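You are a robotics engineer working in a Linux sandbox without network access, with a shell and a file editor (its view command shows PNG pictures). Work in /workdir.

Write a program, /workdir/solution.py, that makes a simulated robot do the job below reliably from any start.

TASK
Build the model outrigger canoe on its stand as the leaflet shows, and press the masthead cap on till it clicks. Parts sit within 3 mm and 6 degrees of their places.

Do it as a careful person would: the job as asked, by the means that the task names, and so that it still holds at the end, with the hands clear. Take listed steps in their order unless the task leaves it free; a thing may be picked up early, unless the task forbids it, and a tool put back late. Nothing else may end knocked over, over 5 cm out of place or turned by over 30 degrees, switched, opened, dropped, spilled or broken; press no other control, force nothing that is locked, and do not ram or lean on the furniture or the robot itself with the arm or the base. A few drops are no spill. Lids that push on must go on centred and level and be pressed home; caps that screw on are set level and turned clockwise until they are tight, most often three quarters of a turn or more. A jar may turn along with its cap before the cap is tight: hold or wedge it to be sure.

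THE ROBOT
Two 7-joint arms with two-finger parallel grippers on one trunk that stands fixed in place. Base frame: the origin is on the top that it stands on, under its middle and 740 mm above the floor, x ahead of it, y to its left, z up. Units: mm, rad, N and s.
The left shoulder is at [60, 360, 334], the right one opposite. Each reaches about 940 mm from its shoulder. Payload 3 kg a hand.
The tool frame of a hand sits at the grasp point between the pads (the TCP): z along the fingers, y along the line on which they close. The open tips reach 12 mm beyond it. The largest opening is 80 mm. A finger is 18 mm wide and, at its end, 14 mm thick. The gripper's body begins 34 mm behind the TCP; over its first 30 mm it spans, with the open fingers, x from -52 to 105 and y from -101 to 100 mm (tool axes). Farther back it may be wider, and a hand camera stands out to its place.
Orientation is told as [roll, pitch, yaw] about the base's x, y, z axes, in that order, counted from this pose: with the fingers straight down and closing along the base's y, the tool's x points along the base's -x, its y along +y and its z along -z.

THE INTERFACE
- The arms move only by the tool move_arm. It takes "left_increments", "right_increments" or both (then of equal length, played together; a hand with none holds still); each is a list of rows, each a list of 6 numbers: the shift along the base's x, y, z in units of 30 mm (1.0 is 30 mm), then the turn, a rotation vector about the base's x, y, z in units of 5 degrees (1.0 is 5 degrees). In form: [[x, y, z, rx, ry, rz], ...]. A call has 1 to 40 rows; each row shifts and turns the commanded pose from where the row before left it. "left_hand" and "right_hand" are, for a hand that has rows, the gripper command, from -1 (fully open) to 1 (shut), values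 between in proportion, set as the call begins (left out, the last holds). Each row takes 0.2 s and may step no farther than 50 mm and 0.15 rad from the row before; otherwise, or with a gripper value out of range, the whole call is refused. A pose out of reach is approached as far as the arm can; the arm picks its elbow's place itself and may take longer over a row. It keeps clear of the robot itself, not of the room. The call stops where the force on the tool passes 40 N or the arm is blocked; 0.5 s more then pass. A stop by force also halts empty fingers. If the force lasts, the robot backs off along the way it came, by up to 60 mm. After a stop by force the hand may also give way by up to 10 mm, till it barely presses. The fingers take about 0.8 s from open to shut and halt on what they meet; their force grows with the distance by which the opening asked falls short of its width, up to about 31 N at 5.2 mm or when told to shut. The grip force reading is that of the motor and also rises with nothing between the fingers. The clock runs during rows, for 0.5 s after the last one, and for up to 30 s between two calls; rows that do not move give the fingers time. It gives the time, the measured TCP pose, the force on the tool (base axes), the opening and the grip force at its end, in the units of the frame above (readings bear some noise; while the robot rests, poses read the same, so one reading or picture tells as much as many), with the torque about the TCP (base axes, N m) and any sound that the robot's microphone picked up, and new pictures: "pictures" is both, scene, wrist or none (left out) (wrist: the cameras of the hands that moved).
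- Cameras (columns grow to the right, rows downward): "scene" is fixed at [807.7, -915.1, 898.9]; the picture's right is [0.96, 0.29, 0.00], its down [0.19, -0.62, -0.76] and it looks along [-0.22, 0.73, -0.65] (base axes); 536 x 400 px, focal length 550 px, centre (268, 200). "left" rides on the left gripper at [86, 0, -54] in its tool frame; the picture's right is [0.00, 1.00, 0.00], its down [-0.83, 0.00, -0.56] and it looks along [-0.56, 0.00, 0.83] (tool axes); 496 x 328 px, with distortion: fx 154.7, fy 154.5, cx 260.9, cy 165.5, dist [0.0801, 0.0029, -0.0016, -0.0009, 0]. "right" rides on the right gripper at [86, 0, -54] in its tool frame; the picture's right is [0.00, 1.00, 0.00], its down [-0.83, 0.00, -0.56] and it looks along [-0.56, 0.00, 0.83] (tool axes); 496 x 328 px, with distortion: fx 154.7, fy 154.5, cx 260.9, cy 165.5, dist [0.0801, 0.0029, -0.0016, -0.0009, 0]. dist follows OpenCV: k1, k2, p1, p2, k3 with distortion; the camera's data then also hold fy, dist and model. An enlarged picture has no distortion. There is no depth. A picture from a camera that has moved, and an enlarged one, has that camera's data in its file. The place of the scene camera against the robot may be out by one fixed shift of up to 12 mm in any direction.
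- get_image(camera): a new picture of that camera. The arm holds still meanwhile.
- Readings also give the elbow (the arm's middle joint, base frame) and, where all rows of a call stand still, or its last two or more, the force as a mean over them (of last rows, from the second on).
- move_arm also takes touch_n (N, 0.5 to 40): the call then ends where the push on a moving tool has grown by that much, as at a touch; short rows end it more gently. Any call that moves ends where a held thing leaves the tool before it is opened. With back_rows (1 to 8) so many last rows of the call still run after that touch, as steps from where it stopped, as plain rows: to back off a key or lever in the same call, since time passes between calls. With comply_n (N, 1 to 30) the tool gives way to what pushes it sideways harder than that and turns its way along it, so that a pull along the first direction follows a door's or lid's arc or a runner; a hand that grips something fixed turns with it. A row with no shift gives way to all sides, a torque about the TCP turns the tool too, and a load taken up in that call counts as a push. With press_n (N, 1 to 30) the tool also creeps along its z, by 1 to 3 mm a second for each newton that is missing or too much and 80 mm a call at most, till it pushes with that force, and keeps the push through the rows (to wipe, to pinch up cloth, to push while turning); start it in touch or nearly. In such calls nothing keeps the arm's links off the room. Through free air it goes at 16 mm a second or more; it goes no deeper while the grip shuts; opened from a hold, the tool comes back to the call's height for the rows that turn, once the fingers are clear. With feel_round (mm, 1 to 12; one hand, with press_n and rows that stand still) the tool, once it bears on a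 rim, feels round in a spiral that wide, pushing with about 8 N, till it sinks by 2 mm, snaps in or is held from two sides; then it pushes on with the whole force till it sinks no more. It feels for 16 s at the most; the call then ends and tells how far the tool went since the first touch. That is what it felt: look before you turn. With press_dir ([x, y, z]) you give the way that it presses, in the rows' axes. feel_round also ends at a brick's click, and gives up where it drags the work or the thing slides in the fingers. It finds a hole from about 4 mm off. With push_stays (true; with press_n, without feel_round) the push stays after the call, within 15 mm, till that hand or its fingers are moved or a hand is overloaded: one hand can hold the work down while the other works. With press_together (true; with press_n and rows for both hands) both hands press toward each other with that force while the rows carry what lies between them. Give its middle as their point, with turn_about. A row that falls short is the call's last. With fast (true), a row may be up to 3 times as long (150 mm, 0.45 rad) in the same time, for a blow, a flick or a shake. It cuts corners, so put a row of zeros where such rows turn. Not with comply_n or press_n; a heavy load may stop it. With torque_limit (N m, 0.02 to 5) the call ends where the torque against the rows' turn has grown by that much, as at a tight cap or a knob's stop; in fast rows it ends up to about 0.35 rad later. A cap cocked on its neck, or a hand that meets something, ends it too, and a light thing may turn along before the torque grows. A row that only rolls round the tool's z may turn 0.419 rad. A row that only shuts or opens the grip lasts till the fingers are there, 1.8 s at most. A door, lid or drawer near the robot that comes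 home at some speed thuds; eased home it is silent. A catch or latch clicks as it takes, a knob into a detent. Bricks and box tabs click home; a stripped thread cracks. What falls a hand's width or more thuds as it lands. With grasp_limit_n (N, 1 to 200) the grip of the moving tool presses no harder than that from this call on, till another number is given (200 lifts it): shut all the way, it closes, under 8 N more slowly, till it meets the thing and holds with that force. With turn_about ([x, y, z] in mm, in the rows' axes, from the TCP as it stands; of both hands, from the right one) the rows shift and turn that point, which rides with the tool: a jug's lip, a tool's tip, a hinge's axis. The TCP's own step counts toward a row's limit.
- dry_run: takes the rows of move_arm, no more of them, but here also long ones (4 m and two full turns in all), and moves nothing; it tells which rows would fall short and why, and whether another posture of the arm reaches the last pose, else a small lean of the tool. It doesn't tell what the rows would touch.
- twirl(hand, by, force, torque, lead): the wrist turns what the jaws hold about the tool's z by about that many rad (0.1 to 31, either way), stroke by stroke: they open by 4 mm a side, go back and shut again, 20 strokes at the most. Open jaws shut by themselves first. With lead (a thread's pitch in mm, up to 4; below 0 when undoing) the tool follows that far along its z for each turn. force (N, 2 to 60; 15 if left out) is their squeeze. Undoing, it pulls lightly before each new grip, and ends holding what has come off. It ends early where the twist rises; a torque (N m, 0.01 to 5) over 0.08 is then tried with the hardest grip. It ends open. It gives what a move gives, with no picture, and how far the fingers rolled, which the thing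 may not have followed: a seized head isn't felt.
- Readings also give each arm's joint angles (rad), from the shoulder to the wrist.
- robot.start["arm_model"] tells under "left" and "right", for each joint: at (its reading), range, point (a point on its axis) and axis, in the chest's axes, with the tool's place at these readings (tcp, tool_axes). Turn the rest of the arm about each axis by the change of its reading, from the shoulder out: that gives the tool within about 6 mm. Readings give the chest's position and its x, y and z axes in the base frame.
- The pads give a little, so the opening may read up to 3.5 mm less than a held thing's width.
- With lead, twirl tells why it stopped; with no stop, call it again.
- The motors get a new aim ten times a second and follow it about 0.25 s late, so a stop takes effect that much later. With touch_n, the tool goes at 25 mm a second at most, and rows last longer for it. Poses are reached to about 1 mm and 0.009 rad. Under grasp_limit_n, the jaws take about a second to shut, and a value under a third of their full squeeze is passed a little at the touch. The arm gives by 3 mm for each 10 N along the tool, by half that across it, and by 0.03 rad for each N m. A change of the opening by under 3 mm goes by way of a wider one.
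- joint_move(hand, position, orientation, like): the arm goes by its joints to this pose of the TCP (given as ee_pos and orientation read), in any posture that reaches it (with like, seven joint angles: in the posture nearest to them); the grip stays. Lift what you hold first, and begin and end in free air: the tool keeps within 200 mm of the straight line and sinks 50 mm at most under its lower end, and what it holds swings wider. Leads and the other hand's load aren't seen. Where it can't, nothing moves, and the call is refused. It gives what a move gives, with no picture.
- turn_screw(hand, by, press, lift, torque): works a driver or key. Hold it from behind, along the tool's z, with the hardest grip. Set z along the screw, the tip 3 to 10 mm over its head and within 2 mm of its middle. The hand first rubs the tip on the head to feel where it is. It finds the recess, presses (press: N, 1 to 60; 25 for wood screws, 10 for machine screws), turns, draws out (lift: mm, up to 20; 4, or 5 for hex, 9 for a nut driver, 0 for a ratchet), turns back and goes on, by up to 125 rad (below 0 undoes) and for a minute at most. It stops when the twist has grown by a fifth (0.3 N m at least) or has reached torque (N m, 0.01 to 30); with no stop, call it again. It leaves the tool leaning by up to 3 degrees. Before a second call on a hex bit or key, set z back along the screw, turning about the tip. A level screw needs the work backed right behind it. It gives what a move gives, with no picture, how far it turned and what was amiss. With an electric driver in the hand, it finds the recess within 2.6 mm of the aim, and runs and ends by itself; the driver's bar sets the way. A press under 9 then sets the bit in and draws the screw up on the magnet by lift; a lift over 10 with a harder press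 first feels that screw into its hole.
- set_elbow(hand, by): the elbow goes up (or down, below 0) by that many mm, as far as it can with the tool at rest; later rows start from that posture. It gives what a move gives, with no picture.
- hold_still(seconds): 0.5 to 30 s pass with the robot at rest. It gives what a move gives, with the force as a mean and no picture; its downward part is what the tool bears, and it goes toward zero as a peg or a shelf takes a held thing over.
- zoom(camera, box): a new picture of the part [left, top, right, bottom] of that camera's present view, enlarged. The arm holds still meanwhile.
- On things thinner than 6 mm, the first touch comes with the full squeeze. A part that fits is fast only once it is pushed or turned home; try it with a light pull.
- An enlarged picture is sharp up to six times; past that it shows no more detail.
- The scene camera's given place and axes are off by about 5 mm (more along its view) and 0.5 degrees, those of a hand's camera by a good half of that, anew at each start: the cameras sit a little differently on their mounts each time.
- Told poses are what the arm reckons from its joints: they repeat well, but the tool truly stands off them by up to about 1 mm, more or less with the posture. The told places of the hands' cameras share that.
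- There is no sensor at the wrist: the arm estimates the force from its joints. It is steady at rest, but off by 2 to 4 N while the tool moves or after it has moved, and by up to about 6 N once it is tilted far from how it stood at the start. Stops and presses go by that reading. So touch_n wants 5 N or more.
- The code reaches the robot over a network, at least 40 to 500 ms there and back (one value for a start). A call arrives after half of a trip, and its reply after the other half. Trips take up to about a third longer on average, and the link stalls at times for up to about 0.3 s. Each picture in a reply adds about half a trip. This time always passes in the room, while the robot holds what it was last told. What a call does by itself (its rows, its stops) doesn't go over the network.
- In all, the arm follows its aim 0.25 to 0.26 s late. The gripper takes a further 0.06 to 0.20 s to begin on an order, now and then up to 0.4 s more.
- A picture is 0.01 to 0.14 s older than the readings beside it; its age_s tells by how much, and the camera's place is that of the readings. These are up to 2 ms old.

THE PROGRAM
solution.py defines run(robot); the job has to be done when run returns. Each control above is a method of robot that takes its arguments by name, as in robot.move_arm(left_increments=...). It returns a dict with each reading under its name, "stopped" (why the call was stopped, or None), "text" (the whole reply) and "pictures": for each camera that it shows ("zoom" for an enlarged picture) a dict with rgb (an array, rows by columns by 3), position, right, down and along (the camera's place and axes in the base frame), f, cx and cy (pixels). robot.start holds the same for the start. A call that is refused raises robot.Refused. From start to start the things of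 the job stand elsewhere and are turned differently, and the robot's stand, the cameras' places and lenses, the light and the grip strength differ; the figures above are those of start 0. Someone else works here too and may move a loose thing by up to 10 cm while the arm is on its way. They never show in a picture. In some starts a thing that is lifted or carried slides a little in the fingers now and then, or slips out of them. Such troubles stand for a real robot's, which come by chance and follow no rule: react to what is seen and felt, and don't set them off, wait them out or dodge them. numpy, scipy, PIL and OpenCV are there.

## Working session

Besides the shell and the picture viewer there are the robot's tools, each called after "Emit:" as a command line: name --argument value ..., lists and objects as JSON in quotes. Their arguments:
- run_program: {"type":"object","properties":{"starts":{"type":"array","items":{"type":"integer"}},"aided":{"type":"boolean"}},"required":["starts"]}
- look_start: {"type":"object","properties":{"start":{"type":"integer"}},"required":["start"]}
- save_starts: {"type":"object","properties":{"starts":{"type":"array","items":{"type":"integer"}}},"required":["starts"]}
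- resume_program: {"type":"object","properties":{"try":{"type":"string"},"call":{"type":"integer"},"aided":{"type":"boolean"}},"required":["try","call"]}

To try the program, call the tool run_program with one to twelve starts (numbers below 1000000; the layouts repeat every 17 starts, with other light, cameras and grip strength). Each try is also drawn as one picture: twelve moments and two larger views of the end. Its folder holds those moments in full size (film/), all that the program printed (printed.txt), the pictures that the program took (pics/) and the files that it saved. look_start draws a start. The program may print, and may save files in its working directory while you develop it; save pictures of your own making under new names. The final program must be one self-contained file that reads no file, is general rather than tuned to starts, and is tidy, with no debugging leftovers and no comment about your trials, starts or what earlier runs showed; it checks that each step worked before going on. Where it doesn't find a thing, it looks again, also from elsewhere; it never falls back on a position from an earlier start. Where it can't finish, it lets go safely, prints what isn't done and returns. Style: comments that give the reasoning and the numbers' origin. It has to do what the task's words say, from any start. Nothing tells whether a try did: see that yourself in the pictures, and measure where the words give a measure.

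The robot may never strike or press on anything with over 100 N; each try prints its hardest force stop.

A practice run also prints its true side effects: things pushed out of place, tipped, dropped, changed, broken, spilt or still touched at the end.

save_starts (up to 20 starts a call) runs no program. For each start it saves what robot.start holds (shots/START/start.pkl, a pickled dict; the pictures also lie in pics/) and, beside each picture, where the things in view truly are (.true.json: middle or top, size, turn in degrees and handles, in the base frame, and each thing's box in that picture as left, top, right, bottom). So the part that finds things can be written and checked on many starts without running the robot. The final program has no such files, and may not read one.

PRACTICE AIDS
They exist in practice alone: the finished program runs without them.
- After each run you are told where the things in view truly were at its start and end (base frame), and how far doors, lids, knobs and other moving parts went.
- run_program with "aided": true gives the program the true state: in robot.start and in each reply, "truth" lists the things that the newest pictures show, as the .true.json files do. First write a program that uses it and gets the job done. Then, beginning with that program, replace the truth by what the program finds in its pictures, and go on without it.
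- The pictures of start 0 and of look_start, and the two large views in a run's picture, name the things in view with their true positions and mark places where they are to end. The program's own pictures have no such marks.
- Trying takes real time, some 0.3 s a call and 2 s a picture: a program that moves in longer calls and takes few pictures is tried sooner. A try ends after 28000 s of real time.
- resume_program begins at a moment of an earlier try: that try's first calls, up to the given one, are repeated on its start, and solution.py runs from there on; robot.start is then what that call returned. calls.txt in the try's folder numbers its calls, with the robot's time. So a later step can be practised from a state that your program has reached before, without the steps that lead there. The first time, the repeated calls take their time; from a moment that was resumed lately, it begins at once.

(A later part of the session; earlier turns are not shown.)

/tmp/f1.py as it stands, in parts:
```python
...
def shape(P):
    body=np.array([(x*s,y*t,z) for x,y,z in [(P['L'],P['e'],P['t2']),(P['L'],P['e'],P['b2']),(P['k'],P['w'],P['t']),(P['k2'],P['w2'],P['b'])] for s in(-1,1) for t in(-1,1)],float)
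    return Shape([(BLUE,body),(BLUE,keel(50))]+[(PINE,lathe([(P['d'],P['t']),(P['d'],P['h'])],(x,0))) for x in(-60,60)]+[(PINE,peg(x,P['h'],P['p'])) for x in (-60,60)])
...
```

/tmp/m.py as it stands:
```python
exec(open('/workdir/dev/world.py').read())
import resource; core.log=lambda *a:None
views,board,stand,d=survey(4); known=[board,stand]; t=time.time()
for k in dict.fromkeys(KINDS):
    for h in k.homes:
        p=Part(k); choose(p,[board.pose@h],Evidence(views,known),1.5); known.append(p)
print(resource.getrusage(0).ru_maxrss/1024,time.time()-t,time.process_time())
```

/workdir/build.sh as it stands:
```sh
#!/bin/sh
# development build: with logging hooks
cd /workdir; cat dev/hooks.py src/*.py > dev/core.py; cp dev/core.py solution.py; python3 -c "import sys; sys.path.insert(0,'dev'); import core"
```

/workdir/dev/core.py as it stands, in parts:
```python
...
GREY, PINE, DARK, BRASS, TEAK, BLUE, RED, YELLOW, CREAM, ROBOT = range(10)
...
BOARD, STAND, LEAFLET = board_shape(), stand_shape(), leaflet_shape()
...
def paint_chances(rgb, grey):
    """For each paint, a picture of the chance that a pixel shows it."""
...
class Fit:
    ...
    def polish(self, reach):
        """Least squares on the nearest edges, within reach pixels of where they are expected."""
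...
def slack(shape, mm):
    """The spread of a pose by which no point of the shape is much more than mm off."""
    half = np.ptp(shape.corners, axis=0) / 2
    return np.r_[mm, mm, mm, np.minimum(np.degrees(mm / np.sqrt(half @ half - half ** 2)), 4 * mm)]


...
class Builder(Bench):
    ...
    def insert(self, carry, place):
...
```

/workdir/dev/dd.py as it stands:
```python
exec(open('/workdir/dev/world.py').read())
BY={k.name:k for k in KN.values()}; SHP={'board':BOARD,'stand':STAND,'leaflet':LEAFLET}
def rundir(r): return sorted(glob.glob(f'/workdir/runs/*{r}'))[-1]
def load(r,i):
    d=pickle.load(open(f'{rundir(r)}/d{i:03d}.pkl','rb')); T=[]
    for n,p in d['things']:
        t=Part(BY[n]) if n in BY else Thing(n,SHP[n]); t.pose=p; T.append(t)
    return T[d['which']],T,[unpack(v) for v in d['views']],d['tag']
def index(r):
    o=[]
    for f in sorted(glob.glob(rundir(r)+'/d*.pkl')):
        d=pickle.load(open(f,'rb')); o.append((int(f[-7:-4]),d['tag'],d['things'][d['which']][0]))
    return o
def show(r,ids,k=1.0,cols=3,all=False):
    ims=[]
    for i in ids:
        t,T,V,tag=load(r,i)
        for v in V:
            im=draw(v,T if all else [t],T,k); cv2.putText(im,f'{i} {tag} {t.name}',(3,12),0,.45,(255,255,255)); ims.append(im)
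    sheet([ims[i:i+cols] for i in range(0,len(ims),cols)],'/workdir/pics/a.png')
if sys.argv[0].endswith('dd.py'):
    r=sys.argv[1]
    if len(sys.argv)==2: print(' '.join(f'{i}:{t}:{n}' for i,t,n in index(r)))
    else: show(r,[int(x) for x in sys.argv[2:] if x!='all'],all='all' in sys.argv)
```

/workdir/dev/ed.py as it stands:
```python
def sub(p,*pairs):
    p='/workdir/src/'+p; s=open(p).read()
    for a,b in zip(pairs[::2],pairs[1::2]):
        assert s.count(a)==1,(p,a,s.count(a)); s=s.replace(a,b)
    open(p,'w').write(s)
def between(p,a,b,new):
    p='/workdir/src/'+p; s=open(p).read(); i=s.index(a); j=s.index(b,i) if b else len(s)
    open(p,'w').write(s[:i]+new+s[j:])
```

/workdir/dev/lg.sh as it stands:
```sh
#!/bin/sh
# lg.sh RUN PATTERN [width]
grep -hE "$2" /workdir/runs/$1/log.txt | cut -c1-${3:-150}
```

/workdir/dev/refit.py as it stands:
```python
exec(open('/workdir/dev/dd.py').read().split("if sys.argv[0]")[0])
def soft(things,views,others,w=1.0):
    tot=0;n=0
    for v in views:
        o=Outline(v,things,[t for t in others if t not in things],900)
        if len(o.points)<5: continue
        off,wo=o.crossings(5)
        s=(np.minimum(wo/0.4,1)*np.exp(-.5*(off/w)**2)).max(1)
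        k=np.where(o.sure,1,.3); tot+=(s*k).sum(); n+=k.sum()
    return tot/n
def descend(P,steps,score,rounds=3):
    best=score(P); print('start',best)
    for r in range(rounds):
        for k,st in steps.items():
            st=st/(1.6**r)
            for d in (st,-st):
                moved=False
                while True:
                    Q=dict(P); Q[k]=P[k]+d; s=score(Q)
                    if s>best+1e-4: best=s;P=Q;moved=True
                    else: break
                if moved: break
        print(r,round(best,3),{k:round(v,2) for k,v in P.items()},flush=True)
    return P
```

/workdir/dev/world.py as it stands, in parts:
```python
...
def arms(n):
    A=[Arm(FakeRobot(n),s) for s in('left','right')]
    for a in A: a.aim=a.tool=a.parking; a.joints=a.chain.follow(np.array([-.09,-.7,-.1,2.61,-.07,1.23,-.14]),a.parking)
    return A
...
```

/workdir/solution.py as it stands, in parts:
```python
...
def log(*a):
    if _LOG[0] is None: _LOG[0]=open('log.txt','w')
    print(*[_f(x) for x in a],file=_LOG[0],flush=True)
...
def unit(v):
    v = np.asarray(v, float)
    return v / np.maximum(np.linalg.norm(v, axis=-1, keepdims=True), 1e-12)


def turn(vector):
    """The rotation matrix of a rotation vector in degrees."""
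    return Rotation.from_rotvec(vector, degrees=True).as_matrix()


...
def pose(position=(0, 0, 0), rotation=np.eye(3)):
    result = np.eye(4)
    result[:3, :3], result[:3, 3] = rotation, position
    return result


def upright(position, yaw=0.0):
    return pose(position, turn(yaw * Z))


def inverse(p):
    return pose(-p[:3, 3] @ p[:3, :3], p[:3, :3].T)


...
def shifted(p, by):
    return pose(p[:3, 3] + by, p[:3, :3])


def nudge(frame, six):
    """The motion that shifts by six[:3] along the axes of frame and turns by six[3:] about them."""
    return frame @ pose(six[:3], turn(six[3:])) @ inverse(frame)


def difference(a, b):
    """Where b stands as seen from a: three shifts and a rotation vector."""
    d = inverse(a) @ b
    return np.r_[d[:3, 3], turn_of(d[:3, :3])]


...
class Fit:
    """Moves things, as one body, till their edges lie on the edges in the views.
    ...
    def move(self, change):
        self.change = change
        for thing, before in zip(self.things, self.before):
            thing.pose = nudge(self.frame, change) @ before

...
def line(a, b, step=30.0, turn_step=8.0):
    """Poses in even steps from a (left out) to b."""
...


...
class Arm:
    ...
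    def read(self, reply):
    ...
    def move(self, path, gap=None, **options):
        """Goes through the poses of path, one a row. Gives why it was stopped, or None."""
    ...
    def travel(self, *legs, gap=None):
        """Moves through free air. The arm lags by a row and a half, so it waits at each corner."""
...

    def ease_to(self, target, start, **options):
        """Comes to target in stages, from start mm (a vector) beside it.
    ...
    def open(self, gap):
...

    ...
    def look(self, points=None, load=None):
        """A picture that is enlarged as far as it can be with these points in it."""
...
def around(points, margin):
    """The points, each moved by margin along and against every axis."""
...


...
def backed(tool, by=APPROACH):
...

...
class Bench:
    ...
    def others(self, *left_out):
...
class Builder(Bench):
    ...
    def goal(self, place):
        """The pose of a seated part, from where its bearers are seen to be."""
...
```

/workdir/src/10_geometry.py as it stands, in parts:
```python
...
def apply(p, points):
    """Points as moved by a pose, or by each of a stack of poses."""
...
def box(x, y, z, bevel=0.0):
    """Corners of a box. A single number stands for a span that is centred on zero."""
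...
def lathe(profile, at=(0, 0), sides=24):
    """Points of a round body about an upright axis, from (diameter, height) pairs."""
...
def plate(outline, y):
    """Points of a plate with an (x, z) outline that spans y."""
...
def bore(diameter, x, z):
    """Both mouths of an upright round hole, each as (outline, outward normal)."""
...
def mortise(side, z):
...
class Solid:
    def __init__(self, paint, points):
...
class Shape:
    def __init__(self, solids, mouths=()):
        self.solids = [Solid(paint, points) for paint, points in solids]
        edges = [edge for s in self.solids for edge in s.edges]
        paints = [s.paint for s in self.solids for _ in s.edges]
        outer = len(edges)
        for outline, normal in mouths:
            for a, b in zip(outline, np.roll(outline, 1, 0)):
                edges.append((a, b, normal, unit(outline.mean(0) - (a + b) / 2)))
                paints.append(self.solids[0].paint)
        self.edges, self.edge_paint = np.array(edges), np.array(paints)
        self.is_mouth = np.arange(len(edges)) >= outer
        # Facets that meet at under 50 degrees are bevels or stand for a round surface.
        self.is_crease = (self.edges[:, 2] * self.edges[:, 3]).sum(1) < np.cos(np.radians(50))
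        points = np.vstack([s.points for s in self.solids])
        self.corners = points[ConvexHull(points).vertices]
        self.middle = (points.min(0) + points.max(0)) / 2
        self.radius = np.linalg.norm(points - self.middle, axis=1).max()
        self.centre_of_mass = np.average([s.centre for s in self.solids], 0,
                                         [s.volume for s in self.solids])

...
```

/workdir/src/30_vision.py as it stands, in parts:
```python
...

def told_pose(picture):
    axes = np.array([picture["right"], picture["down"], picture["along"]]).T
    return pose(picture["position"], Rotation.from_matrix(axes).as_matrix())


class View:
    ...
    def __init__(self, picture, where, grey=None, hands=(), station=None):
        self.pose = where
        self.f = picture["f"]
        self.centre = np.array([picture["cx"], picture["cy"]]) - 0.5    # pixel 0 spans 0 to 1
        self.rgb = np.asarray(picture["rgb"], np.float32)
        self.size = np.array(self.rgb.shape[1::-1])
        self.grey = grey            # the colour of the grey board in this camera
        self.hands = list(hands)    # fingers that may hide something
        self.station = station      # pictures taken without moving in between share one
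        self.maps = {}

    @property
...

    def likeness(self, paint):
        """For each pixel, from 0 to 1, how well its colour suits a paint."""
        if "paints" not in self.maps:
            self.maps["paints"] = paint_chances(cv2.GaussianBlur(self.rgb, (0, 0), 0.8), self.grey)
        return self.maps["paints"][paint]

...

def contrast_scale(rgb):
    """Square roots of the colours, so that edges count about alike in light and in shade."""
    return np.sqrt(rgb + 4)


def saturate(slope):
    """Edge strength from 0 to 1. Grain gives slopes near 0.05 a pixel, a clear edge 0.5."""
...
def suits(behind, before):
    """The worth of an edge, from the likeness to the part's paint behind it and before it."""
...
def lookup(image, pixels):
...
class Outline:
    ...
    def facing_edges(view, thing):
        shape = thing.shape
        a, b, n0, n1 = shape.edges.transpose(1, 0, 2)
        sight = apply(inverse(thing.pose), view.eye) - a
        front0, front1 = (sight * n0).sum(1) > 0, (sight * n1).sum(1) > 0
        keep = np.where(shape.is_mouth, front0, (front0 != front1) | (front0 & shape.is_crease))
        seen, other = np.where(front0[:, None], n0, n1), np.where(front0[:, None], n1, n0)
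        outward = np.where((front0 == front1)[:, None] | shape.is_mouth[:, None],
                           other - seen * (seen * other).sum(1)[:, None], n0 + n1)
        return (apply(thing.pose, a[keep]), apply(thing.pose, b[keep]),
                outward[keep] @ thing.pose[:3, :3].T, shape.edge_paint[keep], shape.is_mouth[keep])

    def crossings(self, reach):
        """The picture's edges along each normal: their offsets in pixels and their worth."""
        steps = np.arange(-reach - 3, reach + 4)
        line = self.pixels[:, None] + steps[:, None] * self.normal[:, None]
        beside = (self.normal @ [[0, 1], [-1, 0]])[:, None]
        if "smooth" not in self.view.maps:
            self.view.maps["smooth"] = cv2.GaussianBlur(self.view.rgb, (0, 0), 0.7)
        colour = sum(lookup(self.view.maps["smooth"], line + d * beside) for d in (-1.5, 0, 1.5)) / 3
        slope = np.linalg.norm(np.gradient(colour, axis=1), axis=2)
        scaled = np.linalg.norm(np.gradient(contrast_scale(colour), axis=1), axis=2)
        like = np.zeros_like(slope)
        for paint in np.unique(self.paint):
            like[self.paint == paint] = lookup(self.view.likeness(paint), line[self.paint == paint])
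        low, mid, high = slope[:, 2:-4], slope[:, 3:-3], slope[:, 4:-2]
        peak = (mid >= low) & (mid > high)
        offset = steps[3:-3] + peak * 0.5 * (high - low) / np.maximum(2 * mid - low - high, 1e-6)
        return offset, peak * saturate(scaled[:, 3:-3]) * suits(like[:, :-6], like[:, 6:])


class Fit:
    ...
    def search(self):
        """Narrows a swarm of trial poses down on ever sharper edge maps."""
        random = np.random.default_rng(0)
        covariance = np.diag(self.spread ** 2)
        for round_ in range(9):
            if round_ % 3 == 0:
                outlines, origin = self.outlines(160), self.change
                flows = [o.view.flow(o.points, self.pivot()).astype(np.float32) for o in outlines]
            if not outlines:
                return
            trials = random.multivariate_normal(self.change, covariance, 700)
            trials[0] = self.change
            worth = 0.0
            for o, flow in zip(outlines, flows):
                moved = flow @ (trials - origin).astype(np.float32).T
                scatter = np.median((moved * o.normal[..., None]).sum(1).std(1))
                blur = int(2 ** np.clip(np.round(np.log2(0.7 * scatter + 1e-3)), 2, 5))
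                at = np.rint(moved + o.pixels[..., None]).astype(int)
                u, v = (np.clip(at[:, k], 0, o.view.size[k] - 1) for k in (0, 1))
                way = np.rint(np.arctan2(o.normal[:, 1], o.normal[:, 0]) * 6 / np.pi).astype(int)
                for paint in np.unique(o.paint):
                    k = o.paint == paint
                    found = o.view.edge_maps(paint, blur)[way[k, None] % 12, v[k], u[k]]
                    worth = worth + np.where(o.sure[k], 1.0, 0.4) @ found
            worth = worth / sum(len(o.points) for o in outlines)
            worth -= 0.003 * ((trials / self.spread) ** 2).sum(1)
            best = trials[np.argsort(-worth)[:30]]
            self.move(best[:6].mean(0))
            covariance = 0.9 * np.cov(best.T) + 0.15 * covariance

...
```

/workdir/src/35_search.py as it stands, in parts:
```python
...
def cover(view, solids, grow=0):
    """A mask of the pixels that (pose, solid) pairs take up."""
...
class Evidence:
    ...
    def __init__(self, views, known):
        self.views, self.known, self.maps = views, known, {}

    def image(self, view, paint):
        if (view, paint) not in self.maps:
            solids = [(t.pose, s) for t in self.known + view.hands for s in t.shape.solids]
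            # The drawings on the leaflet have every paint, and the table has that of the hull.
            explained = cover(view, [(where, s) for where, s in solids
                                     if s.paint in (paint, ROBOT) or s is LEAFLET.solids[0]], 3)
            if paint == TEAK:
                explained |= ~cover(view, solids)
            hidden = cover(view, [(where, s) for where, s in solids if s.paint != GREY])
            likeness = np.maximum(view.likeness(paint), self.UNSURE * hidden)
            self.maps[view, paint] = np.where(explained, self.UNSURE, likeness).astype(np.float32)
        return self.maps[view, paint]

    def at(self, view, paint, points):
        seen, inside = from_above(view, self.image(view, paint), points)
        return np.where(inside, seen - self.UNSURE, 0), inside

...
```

```bash
cd /workdir && python3 dev/dd.py 014_start0 42 45 46 47 49 52 93 102 all; grep -E "^plan" runs/014_start2/log.txt | cut -c1-190 | head -8; awk '$2>403 && $2<416' runs/014_start2/calls.txt | tr '\n' ';'
```

```text
plan right hull cost 0.11 grip (11.2 0.00 41.5) 46.00 62.00 62.00 [90.34 (0.46 0.03 -0.00)] [90.31 (0.00 0.00 0.00)] high 85.61 tries 1 3
plan left float cost 4.13 grip (60.0 -6.33 36.4) 10.00 26.00 26.00 [132.27 (-0.42 51.2 0.00)] [0.18 (-0.03 -37.5 0.00)] high 212.11 tries 16 73
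plan left float cost 1.93 grip (60.0 -4.50 37.0) 10.00 26.00 26.00 [-90.00 (0.55 -0.66 -0.00)] [-0.06 (0.05 -0.14 -0.00)] high 137.15 tries 1 540
plan right boom cost 0.73 grip (22.5 0.00 14.0) 14.00 30.00 30.00 [0.27 (0.15 -0.14 -0.00)] [0.01 (0.09 -0.11 -0.00)] high 106.47 tries 1 8
plan right boom cost 0.39 grip (0.00 0.00 14.0) 14.00 30.00 30.00 [0.22 (0.59 -0.20 0.00)] [0.49 (0.02 -0.09 -0.00)] high 107.18 tries 1 2
plan right seat cost 1.26 grip (0.00 2.61 15.5) 32.00 48.00 48.00 [-154.85 (7.38 24.0 0.00)] [60.00 (-0.00 7.50 0.00)] high 115.98 tries 15 35
plan right seat cost 1.50 grip (8.39 0.00 15.5) 34.00 50.00 50.00 [-29.71 (0.10 7.62 -0.00)] [90.57 (0.01 7.49 -0.00)] high 106.13 tries 1 42
plan right mast block cost 0.62 grip (0.00 -0.00 3.50) 48.00 64.00 58.00 [86.30 (0.16 -0.02 0.00)] [0.27 (0.16 0.07 -0.00)] high 107.83 tries 1 86
197 403.7 s hold_still;198 405.5 s hold_still;199 405.9 s zoom;200 409.7 s move_arm;201 411.1 s move_arm;202 412.4 s move_arm;
```

View /workdir/pics/a.png

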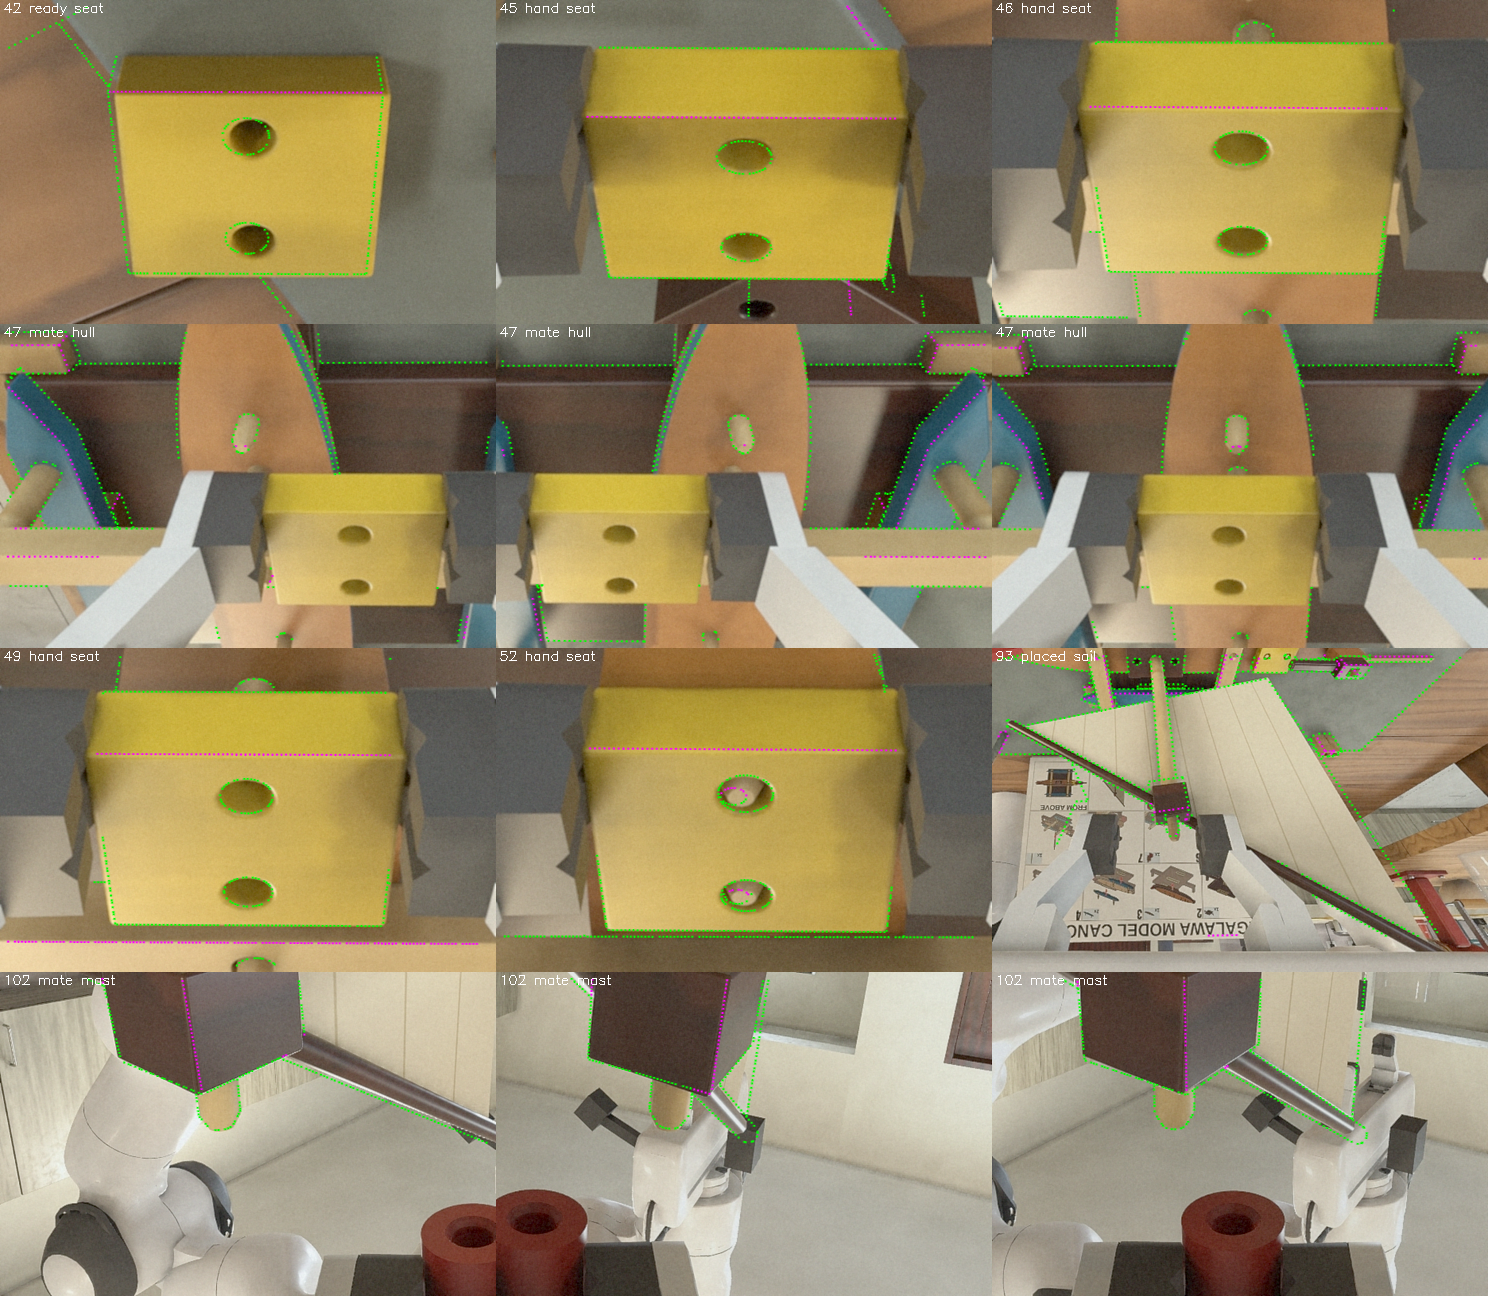

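```bash
cd /workdir && dev/lg.sh 014_start2 '===== (sail|cap)|seated mast|^model' | tail -8; dev/lg.sh 014_start5 'seated mast|^model' | tail -4; python3 dev/dd.py 014_start2 | tr ' ' '\n' | tail -16 | tr '\n' ' '; c=$(grep '===== cap' runs/014_start2/log.txt | awk '{print $3}'); awk -v c=$c '$2>c-22 && $2<c+3' runs/014_start2/calls.txt | tr '\n' ';'; head -c 600 shots/2/pics/*scene.true.json
```

```text
seated mast block 0.84 692 (-0.06 -0.25 -0.24 0.13 -0.37 0.32) (0.15 0.10 0.22 0.53 0.38 0.18)
===== sail 1086.70
model 0.85 334 (-0.32 -0.01 0.10 0.00 -0.10 0.28)
seated mast 0.96 180 (-0.01 -0.01 0.11 -0.01 0.07 0.00) (0.20 0.19 0.28 0.08 0.13 0.10)
seated mast 0.62 26 (0.00 0.02 0.00 -1.06 -0.01 0.00) (0.20 0.20 0.30 0.43 0.92 0.10)
===== cap 1166.90
model 0.48 425 (-0.99 0.43 -0.16 -0.02 0.00 0.33)
seated mast 0.93 96 (-0.05 0.02 0.18 -1.47 -3.25 -0.00) (0.20 0.20 0.27 0.08 0.20 0.10)
seated mast 0.96 171 (0.01 -0.02 0.05 -0.00 -0.02 0.00) (0.20 0.19 0.28 0.08 0.14 0.10)
seated mast 0.80 29 (-0.00 -0.02 -0.00 1.27 -0.06 -0.00) (0.20 0.20 0.30 0.34 0.85 0.10)
model 0.36 520 (-2.41 -1.64 -0.61 0.01 -0.03 -0.51)
seated mast 0.94 142 (0.05 -0.02 0.04 1.32 2.99 -0.00) (0.20 0.20 0.26 0.10 0.13 0.10)
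89:ready:sail 90:hand:sail 91:hand:sail 92:mate:mast 93:hand:sail 94:hand:sail 95:placed:sail 96:inspect:cap 97:ready:cap 98:hand:cap 99:hand:cap 100:mate:mast 101:hand:cap 102:hand:cap 103:hand:cap 104:placed:cap 605 1146.7 s move_arm;606 1148.2 s move_arm;607 1149.5 s move_arm;608 1150.7 s move_arm;609 1156.0 s move_arm;610 1157.3 s hold_still;611 1157.7 s zoom;612 1158.2 s zoom;613 1160.1 s move_arm;614 1161.9 s move_arm;615 1164.2 s move_arm;616 1165.5 s hold_still;617 1166.9 s hold_still;618 1167.7 s zoom;619 1169.7 s move_arm;{"time_s": 0.0, "things": [{"name": "canoe hull", "centre": [435.0, -197.0, 42.0], "size": [326.0, 46.0, 60.0], "yaw": 90.0, "tilt": 0, "foot_top_z": [12.0, 72.0], "box": [155, 158, 253, 233]}, {"name": "outrigger float", "centre": [647.0, 308.0, 10.0], "size": [196.0, 20.0, 57.0], "yaw": -138.0, "tilt": 90, "foot_top_z": [0.0, 20.0], "box": [354, 145, 421, 159]}, {"name": "cross boom", "centre": [625.0, -395.0, 24.0], "size": [188.0, 14.0, 9.0], "yaw": 180.0, "tilt": 0, "foot_top_z": [19.0, 28.0], "box": [170, 264, 231, 317]}, {"name": "outrigger float", "centre": [620.0, 140.0, 41.0], "size"
```

```bash
cd /workdir && cat > dev/resume_head.py <<'EOF'

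def restore(robot, run, i, start, placed):
    import glob
    now=robot.start
    class Fake: pass
    f=Fake(); f.start=pickle.load(open(f'/workdir/shots/{start}/start.pkl','rb'))
    b=Builder(f); D=[pickle.load(open(p,'rb')) for p in sorted(glob.glob(f'/workdir/runs/{run}/d*.pkl'))[:i]]
    mounts=[np.array([float(x) for x in l.split('(')[1].split(')')[0].split()]) for l in open(f'/workdir/runs/{run}/log.txt') if l.startswith('mount')]
    for a,x in zip(b.arms,mounts):
        a.robot=robot; a.read(now); a.aim=a.tool; a.mount=a.mount@pose(x[:3],turn(x[3:6])); a.is_parked=np.linalg.norm((a.tool-a.parking)[:3,3])<5
        for d in D:
            for v in d['views']:
                m=inverse(v['hands'][0][1])@v['pose']
                if np.abs(difference(m,a.mount)).max()<.1: a.mount=m; a.grey=v['grey']
    pool=[b.board,b.stand,b.leaflet]+b.parts
    for n,p in D[-1]['things']:
        t=[t for t in pool if t.name==n][0]; pool.remove(t); t.pose=p
    for pl in b.places[:placed]:
        pl.part=min([q for q in b.parts if q.kind is pl.kind],key=lambda q:np.linalg.norm((q.pose-b.goal(pl))[:3,3]))
    return b
def truth(robot,*names):
    T=robot.get_image(camera='scene').get('truth') or []
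    if isinstance(T,dict): T=T.get('things') or sum([v if isinstance(v,list) else v['things'] for v in T.values()],[])
    return [(t['name'][-4:],t['centre'],t['yaw'],t['tilt']) for t in T if t['name'].split()[-1] in names]
EOF
./build.sh; cat dev/resume_head.py >> solution.py; cat >> solution.py <<'EOF'
def run(robot):
    b=restore(robot,'014_start2',94,2,11); arm=b.arms[0]; mast,sail=b.places[9].part,b.places[10].part
    grip=inverse(sail.pose)@arm.tool; foot=b.goal(b.places[9]); away=unit((.5,.87,0)); axis=np.cross(Z,away)
    nominal=foot@upright((0,0,135))@grip
    def lean(d,e=None):
        t=nudge(pose(foot[:3,3]),np.r_[0,0,0,d*axis])@nominal
        return t if e is None else pose(t[:3,3],turn(e*axis)@nominal[:3,:3])
    def measure(tag):
        for wait in (0,20):
            if wait: robot.hold_still(seconds=wait)
            views=[]
            for dy in (-50,50):
                arm.travel(line(arm.aim,shifted(backed(nominal),(70,dy,0)),15)); views.append(arm.look(around(np.vstack([mast.corners,sail.corners]),10)))
            sail.pose=None; mast.pose=foot; f=Fit([mast],views,b.others(),(.3,.3,.3,2,2,.1),foot)
            sail.pose=b.goal(b.places[10]); g=Fit([sail],views,b.others(),(1,1,.5,3,3,3),sail.pose)
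            print(tag,wait,'mast',round(f.score,2),f.change,'sail',round(g.score,2),g.change,truth(robot,'mast','sail','block'))
    def release():
        arm.open(23.5); arm.move(line(arm.aim,backed(arm.aim),5),gap=34)
    def regrip():
        g=sail.pose@grip; arm.travel(line(arm.aim,backed(g),15)); arm.ease_to(g,-20*g[:3,2],touch_n=12); arm.move([arm.aim]*4,gap=0)
    def go(t): arm.move(line(arm.aim,shifted(t,1.0*Z),1.5,1)+[shifted(t,1.0*Z)]*2)
    go(lean(3.8,6)); go(lean(0.3)); release(); measure('A')
    regrip(); go(lean(3.8,6)); go(lean(2)); release(); measure('B')
    regrip(); go(lean(3.8,6)); go(lean(0,-3)); release(); measure('C')
    regrip(); go(lean(0)); release(); measure('D')
EOF
```

```text
(no output)
```

Emit:
resume_program --try "014_start2" --call 612 --aided true

```text
start 2: the program crashed; ended at 1168 s after 5 calls; force stops 0; side effects: none; picture: runs/015_start2/film.png
truly, at the start (base frame, mm): canoe hull middle [435.0, -197.0, 42.0], turned 90.0 degrees; outrigger float middle [647.0, 308.0, 10.0], turned -138.0 degrees; cross boom middle [625.0, -395.0, 24.0], turned 180.0 degrees; outrigger float middle [620.0, 140.0, 41.0], turned 180.0 degrees; cross boom middle [625.0, -445.0, 24.0], turned 180.0 degrees; mast block middle [533.0, -525.0, 9.0], turned -4.0 degrees; stern seat middle [368.0, -490.0, 11.0], turned 113.0 degrees; canoe rudder middle [425.0, -415.0, 51.0], turned 90.0 degrees; canoe tiller middle [685.0, -299.0, 26.0], turned 90.0 degrees; canoe mast middle [625.0, 192.0, 93.0], turned 90.0 degrees; lateen sail middle [437.0, 105.0, 112.0], turned 90.0 degrees; masthead cap middle [542.0, 216.0, 21.0], turned 34.0 degrees; model stand middle [610.0, -140.0, 33.0], turned 90.0 degrees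; canoe work board middle [555.0, -140.0, 66.0], turned 90.0 degrees; canoe leaflet middle [270.0, -173.0, 133.0], turned 91.0 degrees
truly, at the end (base frame, mm): canoe hull middle [610.0, -138.0, 54.0], turned 90.0 degrees; outrigger float middle [530.0, -141.0, 53.0], turned 90.0 degrees; cross boom middle [611.0, -200.0, 73.0], turned -180.0 degrees; outrigger float middle [690.0, -140.0, 53.0], turned -90.0 degrees; cross boom middle [610.0, -81.0, 73.0], turned -180.0 degrees; mast block middle [611.0, -133.0, 77.0], turned 90.0 degrees; stern seat middle [611.0, -239.0, 73.0], turned 90.0 degrees; canoe rudder middle [611.0, -308.0, 71.0], turned 90.0 degrees; canoe tiller middle [611.0, -275.0, 94.0], turned 90.0 degrees; canoe mast middle [609.0, -137.0, 149.0], turned 59.0 degrees; lateen sail middle [605.0, -139.0, 203.0], turned 89.0 degrees; masthead cap middle [542.0, 216.0, 21.0], turned 34.0 degrees; model stand middle [610.0, -140.0, 33.0], turned 90.0 degrees; canoe work board middle [555.0, -140.0, 66.0], turned 90.0 degrees; canoe leaflet middle [270.0, -173.0, 133.0], turned 91.0 degrees
truly, parts that move: yellow box right front ear turns from 90 (shut) to 0 (open) degrees: -0 at the start, -0 to -0 on the way, -0 at the end
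Traceback (most recent call last):
  File "solution.py", line 2049, in run
    go(lean(3.8,6)); go(lean(0.3)); release(); measure('A')
                                               ~~~~~~~^^^^^
  File "solution.py", line 2040, in measure
    arm.travel(line(arm.aim,shifted(backed(nominal),(70,dy,0)),15)); views.append(arm.look(around(np.vstack([mast.corners,sail.corners]),10)))
    ~~~~~~~~~~^^^^^^^^^^^^^^^^^^^^^^^^^^^^^^^^^^^^^^^^^^^^^^^^^^^^^
  File "solution.py", line 1254, in travel
    raise Trouble(f"the {self.side} arm did not arrive: {stopped or f'{miss:.0f} mm short'}")
<run_path>.Trouble: the left arm did not arrive: 35 mm short
```

```bash
cd /workdir && sed -i 's/for dy in (-50,50):/for dy in (0,70):/; s/(70,dy,0)/(dy*.4,dy,0)/' solution.py
```

```text
(no output)
```

Emit:
resume_program --try "014_start2" --call 612 --aided true

```text
start 2: the program ran to its end; ended at 1369 s after 93 calls; force stops 0; side effects: none; picture: runs/016_start2/film.png
truly, at the start (base frame, mm): canoe hull middle [435.0, -197.0, 42.0], turned 90.0 degrees; outrigger float middle [647.0, 308.0, 10.0], turned -138.0 degrees; cross boom middle [625.0, -395.0, 24.0], turned 180.0 degrees; outrigger float middle [620.0, 140.0, 41.0], turned 180.0 degrees; cross boom middle [625.0, -445.0, 24.0], turned 180.0 degrees; mast block middle [533.0, -525.0, 9.0], turned -4.0 degrees; stern seat middle [368.0, -490.0, 11.0], turned 113.0 degrees; canoe rudder middle [425.0, -415.0, 51.0], turned 90.0 degrees; canoe tiller middle [685.0, -299.0, 26.0], turned 90.0 degrees; canoe mast middle [625.0, 192.0, 93.0], turned 90.0 degrees; lateen sail middle [437.0, 105.0, 112.0], turned 90.0 degrees; masthead cap middle [542.0, 216.0, 21.0], turned 34.0 degrees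; model stand middle [610.0, -140.0, 33.0], turned 90.0 degrees; canoe work board middle [555.0, -140.0, 66.0], turned 90.0 degrees; canoe leaflet middle [270.0, -173.0, 133.0], turned 91.0 degrees
truly, at the end (base frame, mm): canoe hull middle [610.0, -137.0, 54.0], turned 90.0 degrees; outrigger float middle [530.0, -141.0, 53.0], turned 90.0 degrees; cross boom middle [611.0, -200.0, 73.0], turned -180.0 degrees; outrigger float middle [690.0, -140.0, 53.0], turned -90.0 degrees; cross boom middle [610.0, -81.0, 73.0], turned -180.0 degrees; mast block middle [611.0, -132.0, 77.0], turned 90.0 degrees; stern seat middle [611.0, -239.0, 73.0], turned 90.0 degrees; canoe rudder middle [611.0, -308.0, 71.0], turned 90.0 degrees; canoe tiller middle [611.0, -275.0, 94.0], turned 90.0 degrees; canoe mast middle [610.0, -136.0, 149.0], turned 58.0 degrees; lateen sail middle [606.0, -138.0, 203.0], turned 90.0 degrees; masthead cap middle [542.0, 216.0, 21.0], turned 34.0 degrees; model stand middle [610.0, -140.0, 33.0], turned 90.0 degrees; canoe work board middle [555.0, -140.0, 66.0], turned 90.0 degrees; canoe leaflet middle [270.0, -173.0, 133.0], turned 91.0 degrees
A 0 mast 0.83 [-0.01 -0.03  0.03 -1.12 -1.57  0.  ] sail 0.96 [-0.34  0.23  0.16 -2.9  -3.97 -0.92] [('lock', [611.0, -133.0, 77.0], 90.0, 0), ('mast', [609.0, -137.0, 149.0], 59.0, 3), ('sail', [605.0, -139.0, 203.0], 89.0, 7)]
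A 20 mast 0.82 [-0.01 -0.03  0.   -0.95 -0.44  0.  ] sail 0.91 [ 0.06  0.24  0.02 -2.84 -4.45 -0.93] [('lock', [611.0, -133.0, 77.0], 90.0, 0), ('mast', [609.0, -137.0, 149.0], 59.0, 3), ('sail', [605.0, -139.0, 203.0], 89.0, 7)]
B 0 mast 0.81 [-0.02 -0.02  0.02 -0.48 -1.59  0.  ] sail 0.94 [-0.53  0.25  0.22 -2.98 -3.84 -0.94] [('lock', [611.0, -133.0, 77.0], 90.0, 0), ('mast', [610.0, -137.0, 149.0], 58.0, 3), ('sail', [607.0, -139.0, 203.0], 89.0, 7)]
B 20 mast 0.82 [-0.02 -0.04  0.02 -0.41 -1.7   0.  ] sail 0.94 [-0.38  0.18  0.25 -3.11 -4.83 -1.05] [('lock', [611.0, -133.0, 77.0], 90.0, 0), ('mast', [610.0, -137.0, 149.0], 58.0, 3), ('sail', [607.0, -139.0, 203.0], 89.0, 7)]
C 0 mast 0.79 [-0.01 -0.05  0.01 -0.57 -1.11  0.  ] sail 0.94 [-0.51  0.37  0.23 -2.83 -4.89 -0.46] [('lock', [611.0, -132.0, 77.0], 90.0, 0), ('mast', [610.0, -136.0, 149.0], 58.0, 3), ('sail', [606.0, -139.0, 203.0], 90.0, 7)]
C 20 mast 0.83 [-0.02 -0.05  0.02 -0.64 -1.71  0.  ] sail 0.95 [-0.24  0.39  0.11 -2.71 -3.31 -0.39] [('lock', [611.0, -132.0, 77.0], 90.0, 0), ('mast', [610.0, -136.0, 149.0], 58.0, 3), ('sail', [606.0, -139.0, 203.0], 90.0, 7)]
D 0 mast 0.79 [-0.01 -0.04  0.02 -0.57 -1.49  0.  ] sail 0.95 [-0.15  0.27  0.12 -2.97 -3.93 -0.4 ] [('lock', [611.0, -132.0, 77.0], 90.0, 0), ('mast', [610.0, -136.0, 149.0], 58.0, 3), ('sail', [606.0, -138.0, 203.0], 90.0, 7)]
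D 20 mast 0.8 [-0.01 -0.04  0.03 -0.57 -1.44  0.  ] sail 0.95 [-0.25  0.19  0.21 -3.06 -4.87 -0.45] [('lock', [611.0, -132.0, 77.0], 90.0, 0), ('mast', [610.0, -136.0, 149.0], 58.0, 3), ('sail', [606.0, -138.0, 203.0], 90.0, 7)]
```

```bash
cd /workdir && python3 - <<'EOF'
import sys; sys.path.insert(0,'/workdir/dev')
from ed import *
sub('10_geometry.py','''    def __init__(self, solids, mouths=()):
        self.solids = [Solid(paint, points) for paint, points in solids]
''','''    def __init__(self, solids, mouths=(), rounding=0.4):
        self.solids = [Solid(paint, points) for paint, points in solids]
        self.rounding = rounding        # the radius to which the edges are sanded
''')
sub('30_vision.py','''        return (apply(thing.pose, a[keep]), apply(thing.pose, b[keep]),
''','''        # The outline of a rounded edge lies a little inside that of a sharp one.
        mitre = (n0 + n1) / np.maximum(1 + (n0 * n1).sum(1), 0.5)[:, None]
        across = unit(np.cross(b - a, sight))
        reach = (mitre * across).sum(1)
        inset = across * (shape.rounding * (reach - np.sign(reach))
                          * ((front0 != front1) & ~shape.is_mouth))[:, None]
        return (apply(thing.pose, (a - inset)[keep]), apply(thing.pose, (b - inset)[keep]),
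''','''        self.rgb = np.asarray(picture["rgb"], np.float32)
''','''        self.rgb = np.asarray(picture["rgb"], np.uint8)
''','''        self.maps = {}
''','','''        if "smooth" not in self.view.maps:
            self.view.maps["smooth"] = cv2.GaussianBlur(self.view.rgb, (0, 0), 0.7)
        colour = sum(lookup(self.view.maps["smooth"], line + d * beside) for d in (-1.5, 0, 1.5)) / 3
''','''        colour = sum(lookup(self.view.smooth(), line + d * beside) for d in (-1.5, 0, 1.5)) / 3
''','''                    worth = worth + np.where(o.sure[k], 1.0, 0.4) @ found
''','''                    worth = worth + (np.where(o.sure[k, None], 1, np.float32(0.4)) * found).sum(0) / 255
''')
between('30_vision.py','    def likeness(self, paint):','def contrast_scale','''    # What is worked out from a picture takes megabytes, so only the latest results are kept.

    @functools.lru_cache(maxsize=4)
    def smooth(self):
        return cv2.GaussianBlur(np.float32(self.rgb), (0, 0), 0.7)

    @functools.lru_cache(maxsize=18)
    def paints(self):
        return np.uint8(255 * paint_chances(self.smooth(), self.grey))

    @functools.lru_cache(maxsize=12)
    def likeness(self, paint):
        """For each pixel, from 0 to 1, how well its colour suits a paint."""
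        return self.paints()[paint] / np.float32(255)

    @functools.lru_cache(maxsize=8)
    def edges(self):
        """The strength of the edges (0 to 255) that face each of six ways, 30 degrees apart."""
        smooth = cv2.GaussianBlur(contrast_scale(self.smooth()), (0, 0), 0.7)
        dx, dy = (cv2.Sobel(smooth, -1, *order, scale=1 / 8) for order in ((1, 0), (0, 1)))
        xx, xy, yy = (sum(cv2.split(product)) for product in (dx * dx, dx * dy, dy * dy))
        strength, maps = 255 * saturate(np.sqrt(xx + yy)), []
        for c, s in WAYS[:6]:
            share = (c * c * xx + 2 * c * s * xy + s * s * yy) / (xx + yy + 1e-9)
            maps.append(np.uint8(strength * np.square(np.square(share))))
        return maps

    @functools.lru_cache(maxsize=20)
    def edge_maps(self, paint, blur):
        """For each of WAYS, how near a pixel is to an edge that has the paint behind it."""
        if blur:
            reach = np.ones((2 * (blur // 2) + 1,) * 2, np.uint8)
            return np.array([cv2.blur(cv2.dilate(edges, reach), (blur + 1, blur + 1))
                             for edges in self.edge_maps(paint, 0)])
        likeness, maps = self.likeness(paint), []
        for way, edges in zip(np.rint(2.6 * WAYS).astype(int), 2 * self.edges()):
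            behind, before = (np.roll(likeness, side * way, (1, 0)) for side in (1, -1))
            maps.append(np.uint8(edges * suits(behind, before)))
        return np.array(maps)


''')
sub('30_vision.py','''def told_pose(picture):''','''WAYS = np.float32([(np.cos(a), np.sin(a)) for a in np.radians(range(0, 360, 30))])


def told_pose(picture):''')
sub('35_search.py','''        self.views, self.known, self.maps = views, known, {}
''','''        self.views, self.known = views, known
''')
between('35_search.py','    def image(self, view, paint):','    def at(self','''    @functools.lru_cache(maxsize=48)
    def image(self, view, paint):
        solids = [(t.pose, s) for t in self.known + view.hands for s in t.shape.solids]
        # The drawings on the leaflet have every paint, and the table has that of the hull.
        explained = cover(view, [(where, s) for where, s in solids
                                 if s.paint in (paint, ROBOT) or s is LEAFLET.solids[0]], 3)
        if paint == TEAK:
            explained |= ~cover(view, solids)
        hidden = cover(view, [(where, s) for where, s in solids if s.paint != GREY])
        likeness = np.maximum(view.likeness(paint), self.UNSURE * hidden)
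        return np.uint8(255 * np.where(explained, self.UNSURE, likeness) + 0.5)

''')
sub('35_search.py','np.where(inside, seen - self.UNSURE, 0)','np.where(inside, seen / 255 - self.UNSURE, 0)')
EOF
./build.sh; python3 /tmp/m.py; OPENBLAS_NUM_THREADS=1 python3 /tmp/m.py; python3 -c "
import sys; sys.path.insert(0,'dev'); import core,resource; print(resource.getrusage(0).ru_maxrss/1024)"
```

```text
227.68359375 2.338669538497925 3.124826999
229.0703125 2.4541215896606445 2.840740299
96.0
```

```bash
cd /workdir && cat > /tmp/f3.py <<'EOF'
exec(open('/workdir/dev/refit.py').read())
core.log=lambda *a:None
for n in ('smooth','paints','likeness'): setattr(View,n,functools.lru_cache(None)(getattr(View,n).__wrapped__))
RUNS=['013_start10','014_start0','014_start2','014_start5']
def gather(name,tags=('inspect','ready','placed','hand')):
    out=[]
    for r in RUNS:
        nh=0
        for i,tag,n in index(r):
            if n==name and tag in tags:
                if tag=='hand':
                    nh+=1
                    if nh>1: continue
                t,T,V,_=load(r,i)
                if Fit([t],V,T,slack(t.shape,1)).score>.7: out.append((t,T,V,tag))
    return out
def refit(name,shape,P,steps,**k):
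    sets=gather(name,**k); print('==',name,len(sets))
    def score(P):
        sh=shape(P); s=0
        for t,T,V,tag in sets:
            t.shape=sh; p=t.pose; f=Fit.__new__(Fit); f.polish=lambda r,f=f:Fit.polish(f,r) if r==4 else None
            f.__init__([t],V,T,slack(sh,1),search=False); s+=soft([t],V,T,1.0); t.pose=p
        return s/len(sets)
    return descend(P,steps,score,2)
if __name__=='__main__':
  if sys.argv[1]=='a':
    refit('seat',lambda P:Shape([(YELLOW,box(32,34,(0,9)))],bore(P['d'],-9,(0,9))+bore(P['d'],9,(0,9)),P['r']),dict(r=.4,d=6.2),dict(r=.25,d=.2))
    refit('mast block',lambda P:Shape([(DARK,box(48,32,(0,18)))],bore(P['d'],-16,(0,18))+bore(P['D'],0,(0,18))+bore(P['d'],16,(0,18)),P['r']),dict(r=.4,d=6.2,D=10.8),dict(r=.25,d=.2,D=.2))
    refit('boom',lambda P:Shape([(PINE,box(188,14,(0,9)))],[m for x in(-80,0,80) for m in bore(P['d'],x,(0,9))],P['r']),dict(r=.4,d=6.2),dict(r=.25,d=.2),tags=('ready','hand'))
    refit('cap',lambda P:Shape([(RED,lathe([(15,0),(15,P['h']),(P['t'],P['H'])],sides=32))],bore(P['d'],0,(0,)),P['r']),dict(r=.4,d=8,h=13,t=6,H=18),dict(r=.25,d=.2,h=.3,t=.5))
  else:
    refit('tiller',lambda P:Shape([(DARK,box(P['L'],13,(0,P['H']))),(DARK,box((11,48),P['w'],(P['a'],P['b']),P['c']))],mortise(P['m'],(0,P['H'])),P['r']),dict(r=.4,L=22,H=13,w=8,a=0,b=8,c=1.2,m=7),dict(r=.25,m=.2,c=.4,w=.3,a=.4,b=.4,H=.3,L=.3))
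    def rud(P):
        pin=np.vstack([box(6,6,(-11.8,0)),box(4.4,4.4,(-13,-11.8))]); ten=np.vstack([box(P['t'],P['t'],(20,P['th'])),box(P['tt'],P['tt'],(P['th'],38))])
        blade=plate([(P['x0'],0),(P['x0'],-33),(-36,-33),(-36,P['z1']),(-18,P['z2'])],(-P['w'],P['w']))
        return Shape([(TEAK,box((-18,6),12,(0,20))),(TEAK,pin),(TEAK,ten),(RED,blade)],(),P['r'])
    refit('rudder',rud,dict(r=.4,t=6,th=34.5,tt=1.2,x0=-9.6,z1=-14,z2=3.7,w=3),dict(r=.3,w=.2,t=.2,th=.5,tt=.5,x0=.5,z1=.7,z2=.7))
EOF
export OPENBLAS_NUM_THREADS=1; (python3 /tmp/f3.py a > /tmp/a.txt 2>&1 & python3 /tmp/f3.py b > /tmp/b.txt 2>&1; wait); grep -v "^0 " /tmp/a.txt /tmp/b.txt -h
```

```text
== seat 21
start 0.844301541186638
1 0.847 {'r': 0.4, 'd': 6.08}
== mast block 17
start 0.8159997401382091
1 0.854 {'r': 0.87, 'd': 5.88, 'D': 10.48}
== boom 12
start 0.9714610460433547
1 0.986 {'r': -0.35, 'd': 5.8}
== cap 14
start 0.8335937169175998
1 0.847 {'r': 0.65, 'd': 7.88, 'h': 13, 't': 6, 'H': 18}
== tiller 16
start 0.762076361811966
1 0.812 {'r': 0.56, 'L': 21.89, 'H': 13, 'w': 7.7, 'a': -0.4, 'b': 8, 'c': 1.6, 'm': 6.47}
== rudder 16
start 0.8008260375830453
1 0.827 {'r': 0.89, 't': 6.2, 'th': 34.31, 'tt': 1.2, 'x0': -9.29, 'z1': -13.56, 'z2': 3.7, 'w': 3}
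```

```bash
cd /workdir && python3 - <<'EOF'
import sys; sys.path.insert(0,'/workdir/dev')
from ed import *
sub('30_vision.py','''        return cv2.GaussianBlur(np.float32(self.rgb), (0, 0), 0.7)
''','''        return cv2.GaussianBlur(np.float32(self.rgb) ** GAM, (0, 0), 0.7) ** (1 / GAM)
''','np.gradient(colour, axis=1)','np.gradient(colour ** GAM, axis=1)','WAYS = np','import os; GAM=float(os.environ.get("GAM",1))\nWAYS = np')
EOF
./build.sh; export OPENBLAS_NUM_THREADS=1; (GAM=2.2 python3 /tmp/f3.py a > /tmp/a.txt 2>&1 & GAM=1.6 python3 /tmp/f3.py a > /tmp/b.txt 2>&1; wait); grep -v "^0 " /tmp/a.txt /tmp/b.txt -h
```

```text
== seat 21
start 0.867499409894964
1 0.867 {'r': 0.4, 'd': 6.2}
== mast block 17
start 0.8207234434103161
1 0.835 {'r': 0.87, 'd': 6.0, 'D': 10.6}
== boom 12
start 0.9918434330921185
1 0.994 {'r': 0.15, 'd': 6.08}
== cap 14
start 0.8354048363098551
1 0.849 {'r': 0.65, 'd': 8, 'h': 13, 't': 6, 'H': 18}
== seat 21
start 0.8593605822691336
1 0.859 {'r': 0.4, 'd': 6.2}
== mast block 17
start 0.820385545229302
1 0.843 {'r': 0.87, 'd': 6.0, 'D': 10.48}
== boom 12
start 0.9849856034865024
1 0.991 {'r': -0.1, 'd': 6.0}
== cap 14
start 0.8332282230037099
1 0.848 {'r': 0.65, 'd': 8, 'h': 13, 't': 5.69, 'H': 18}
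```

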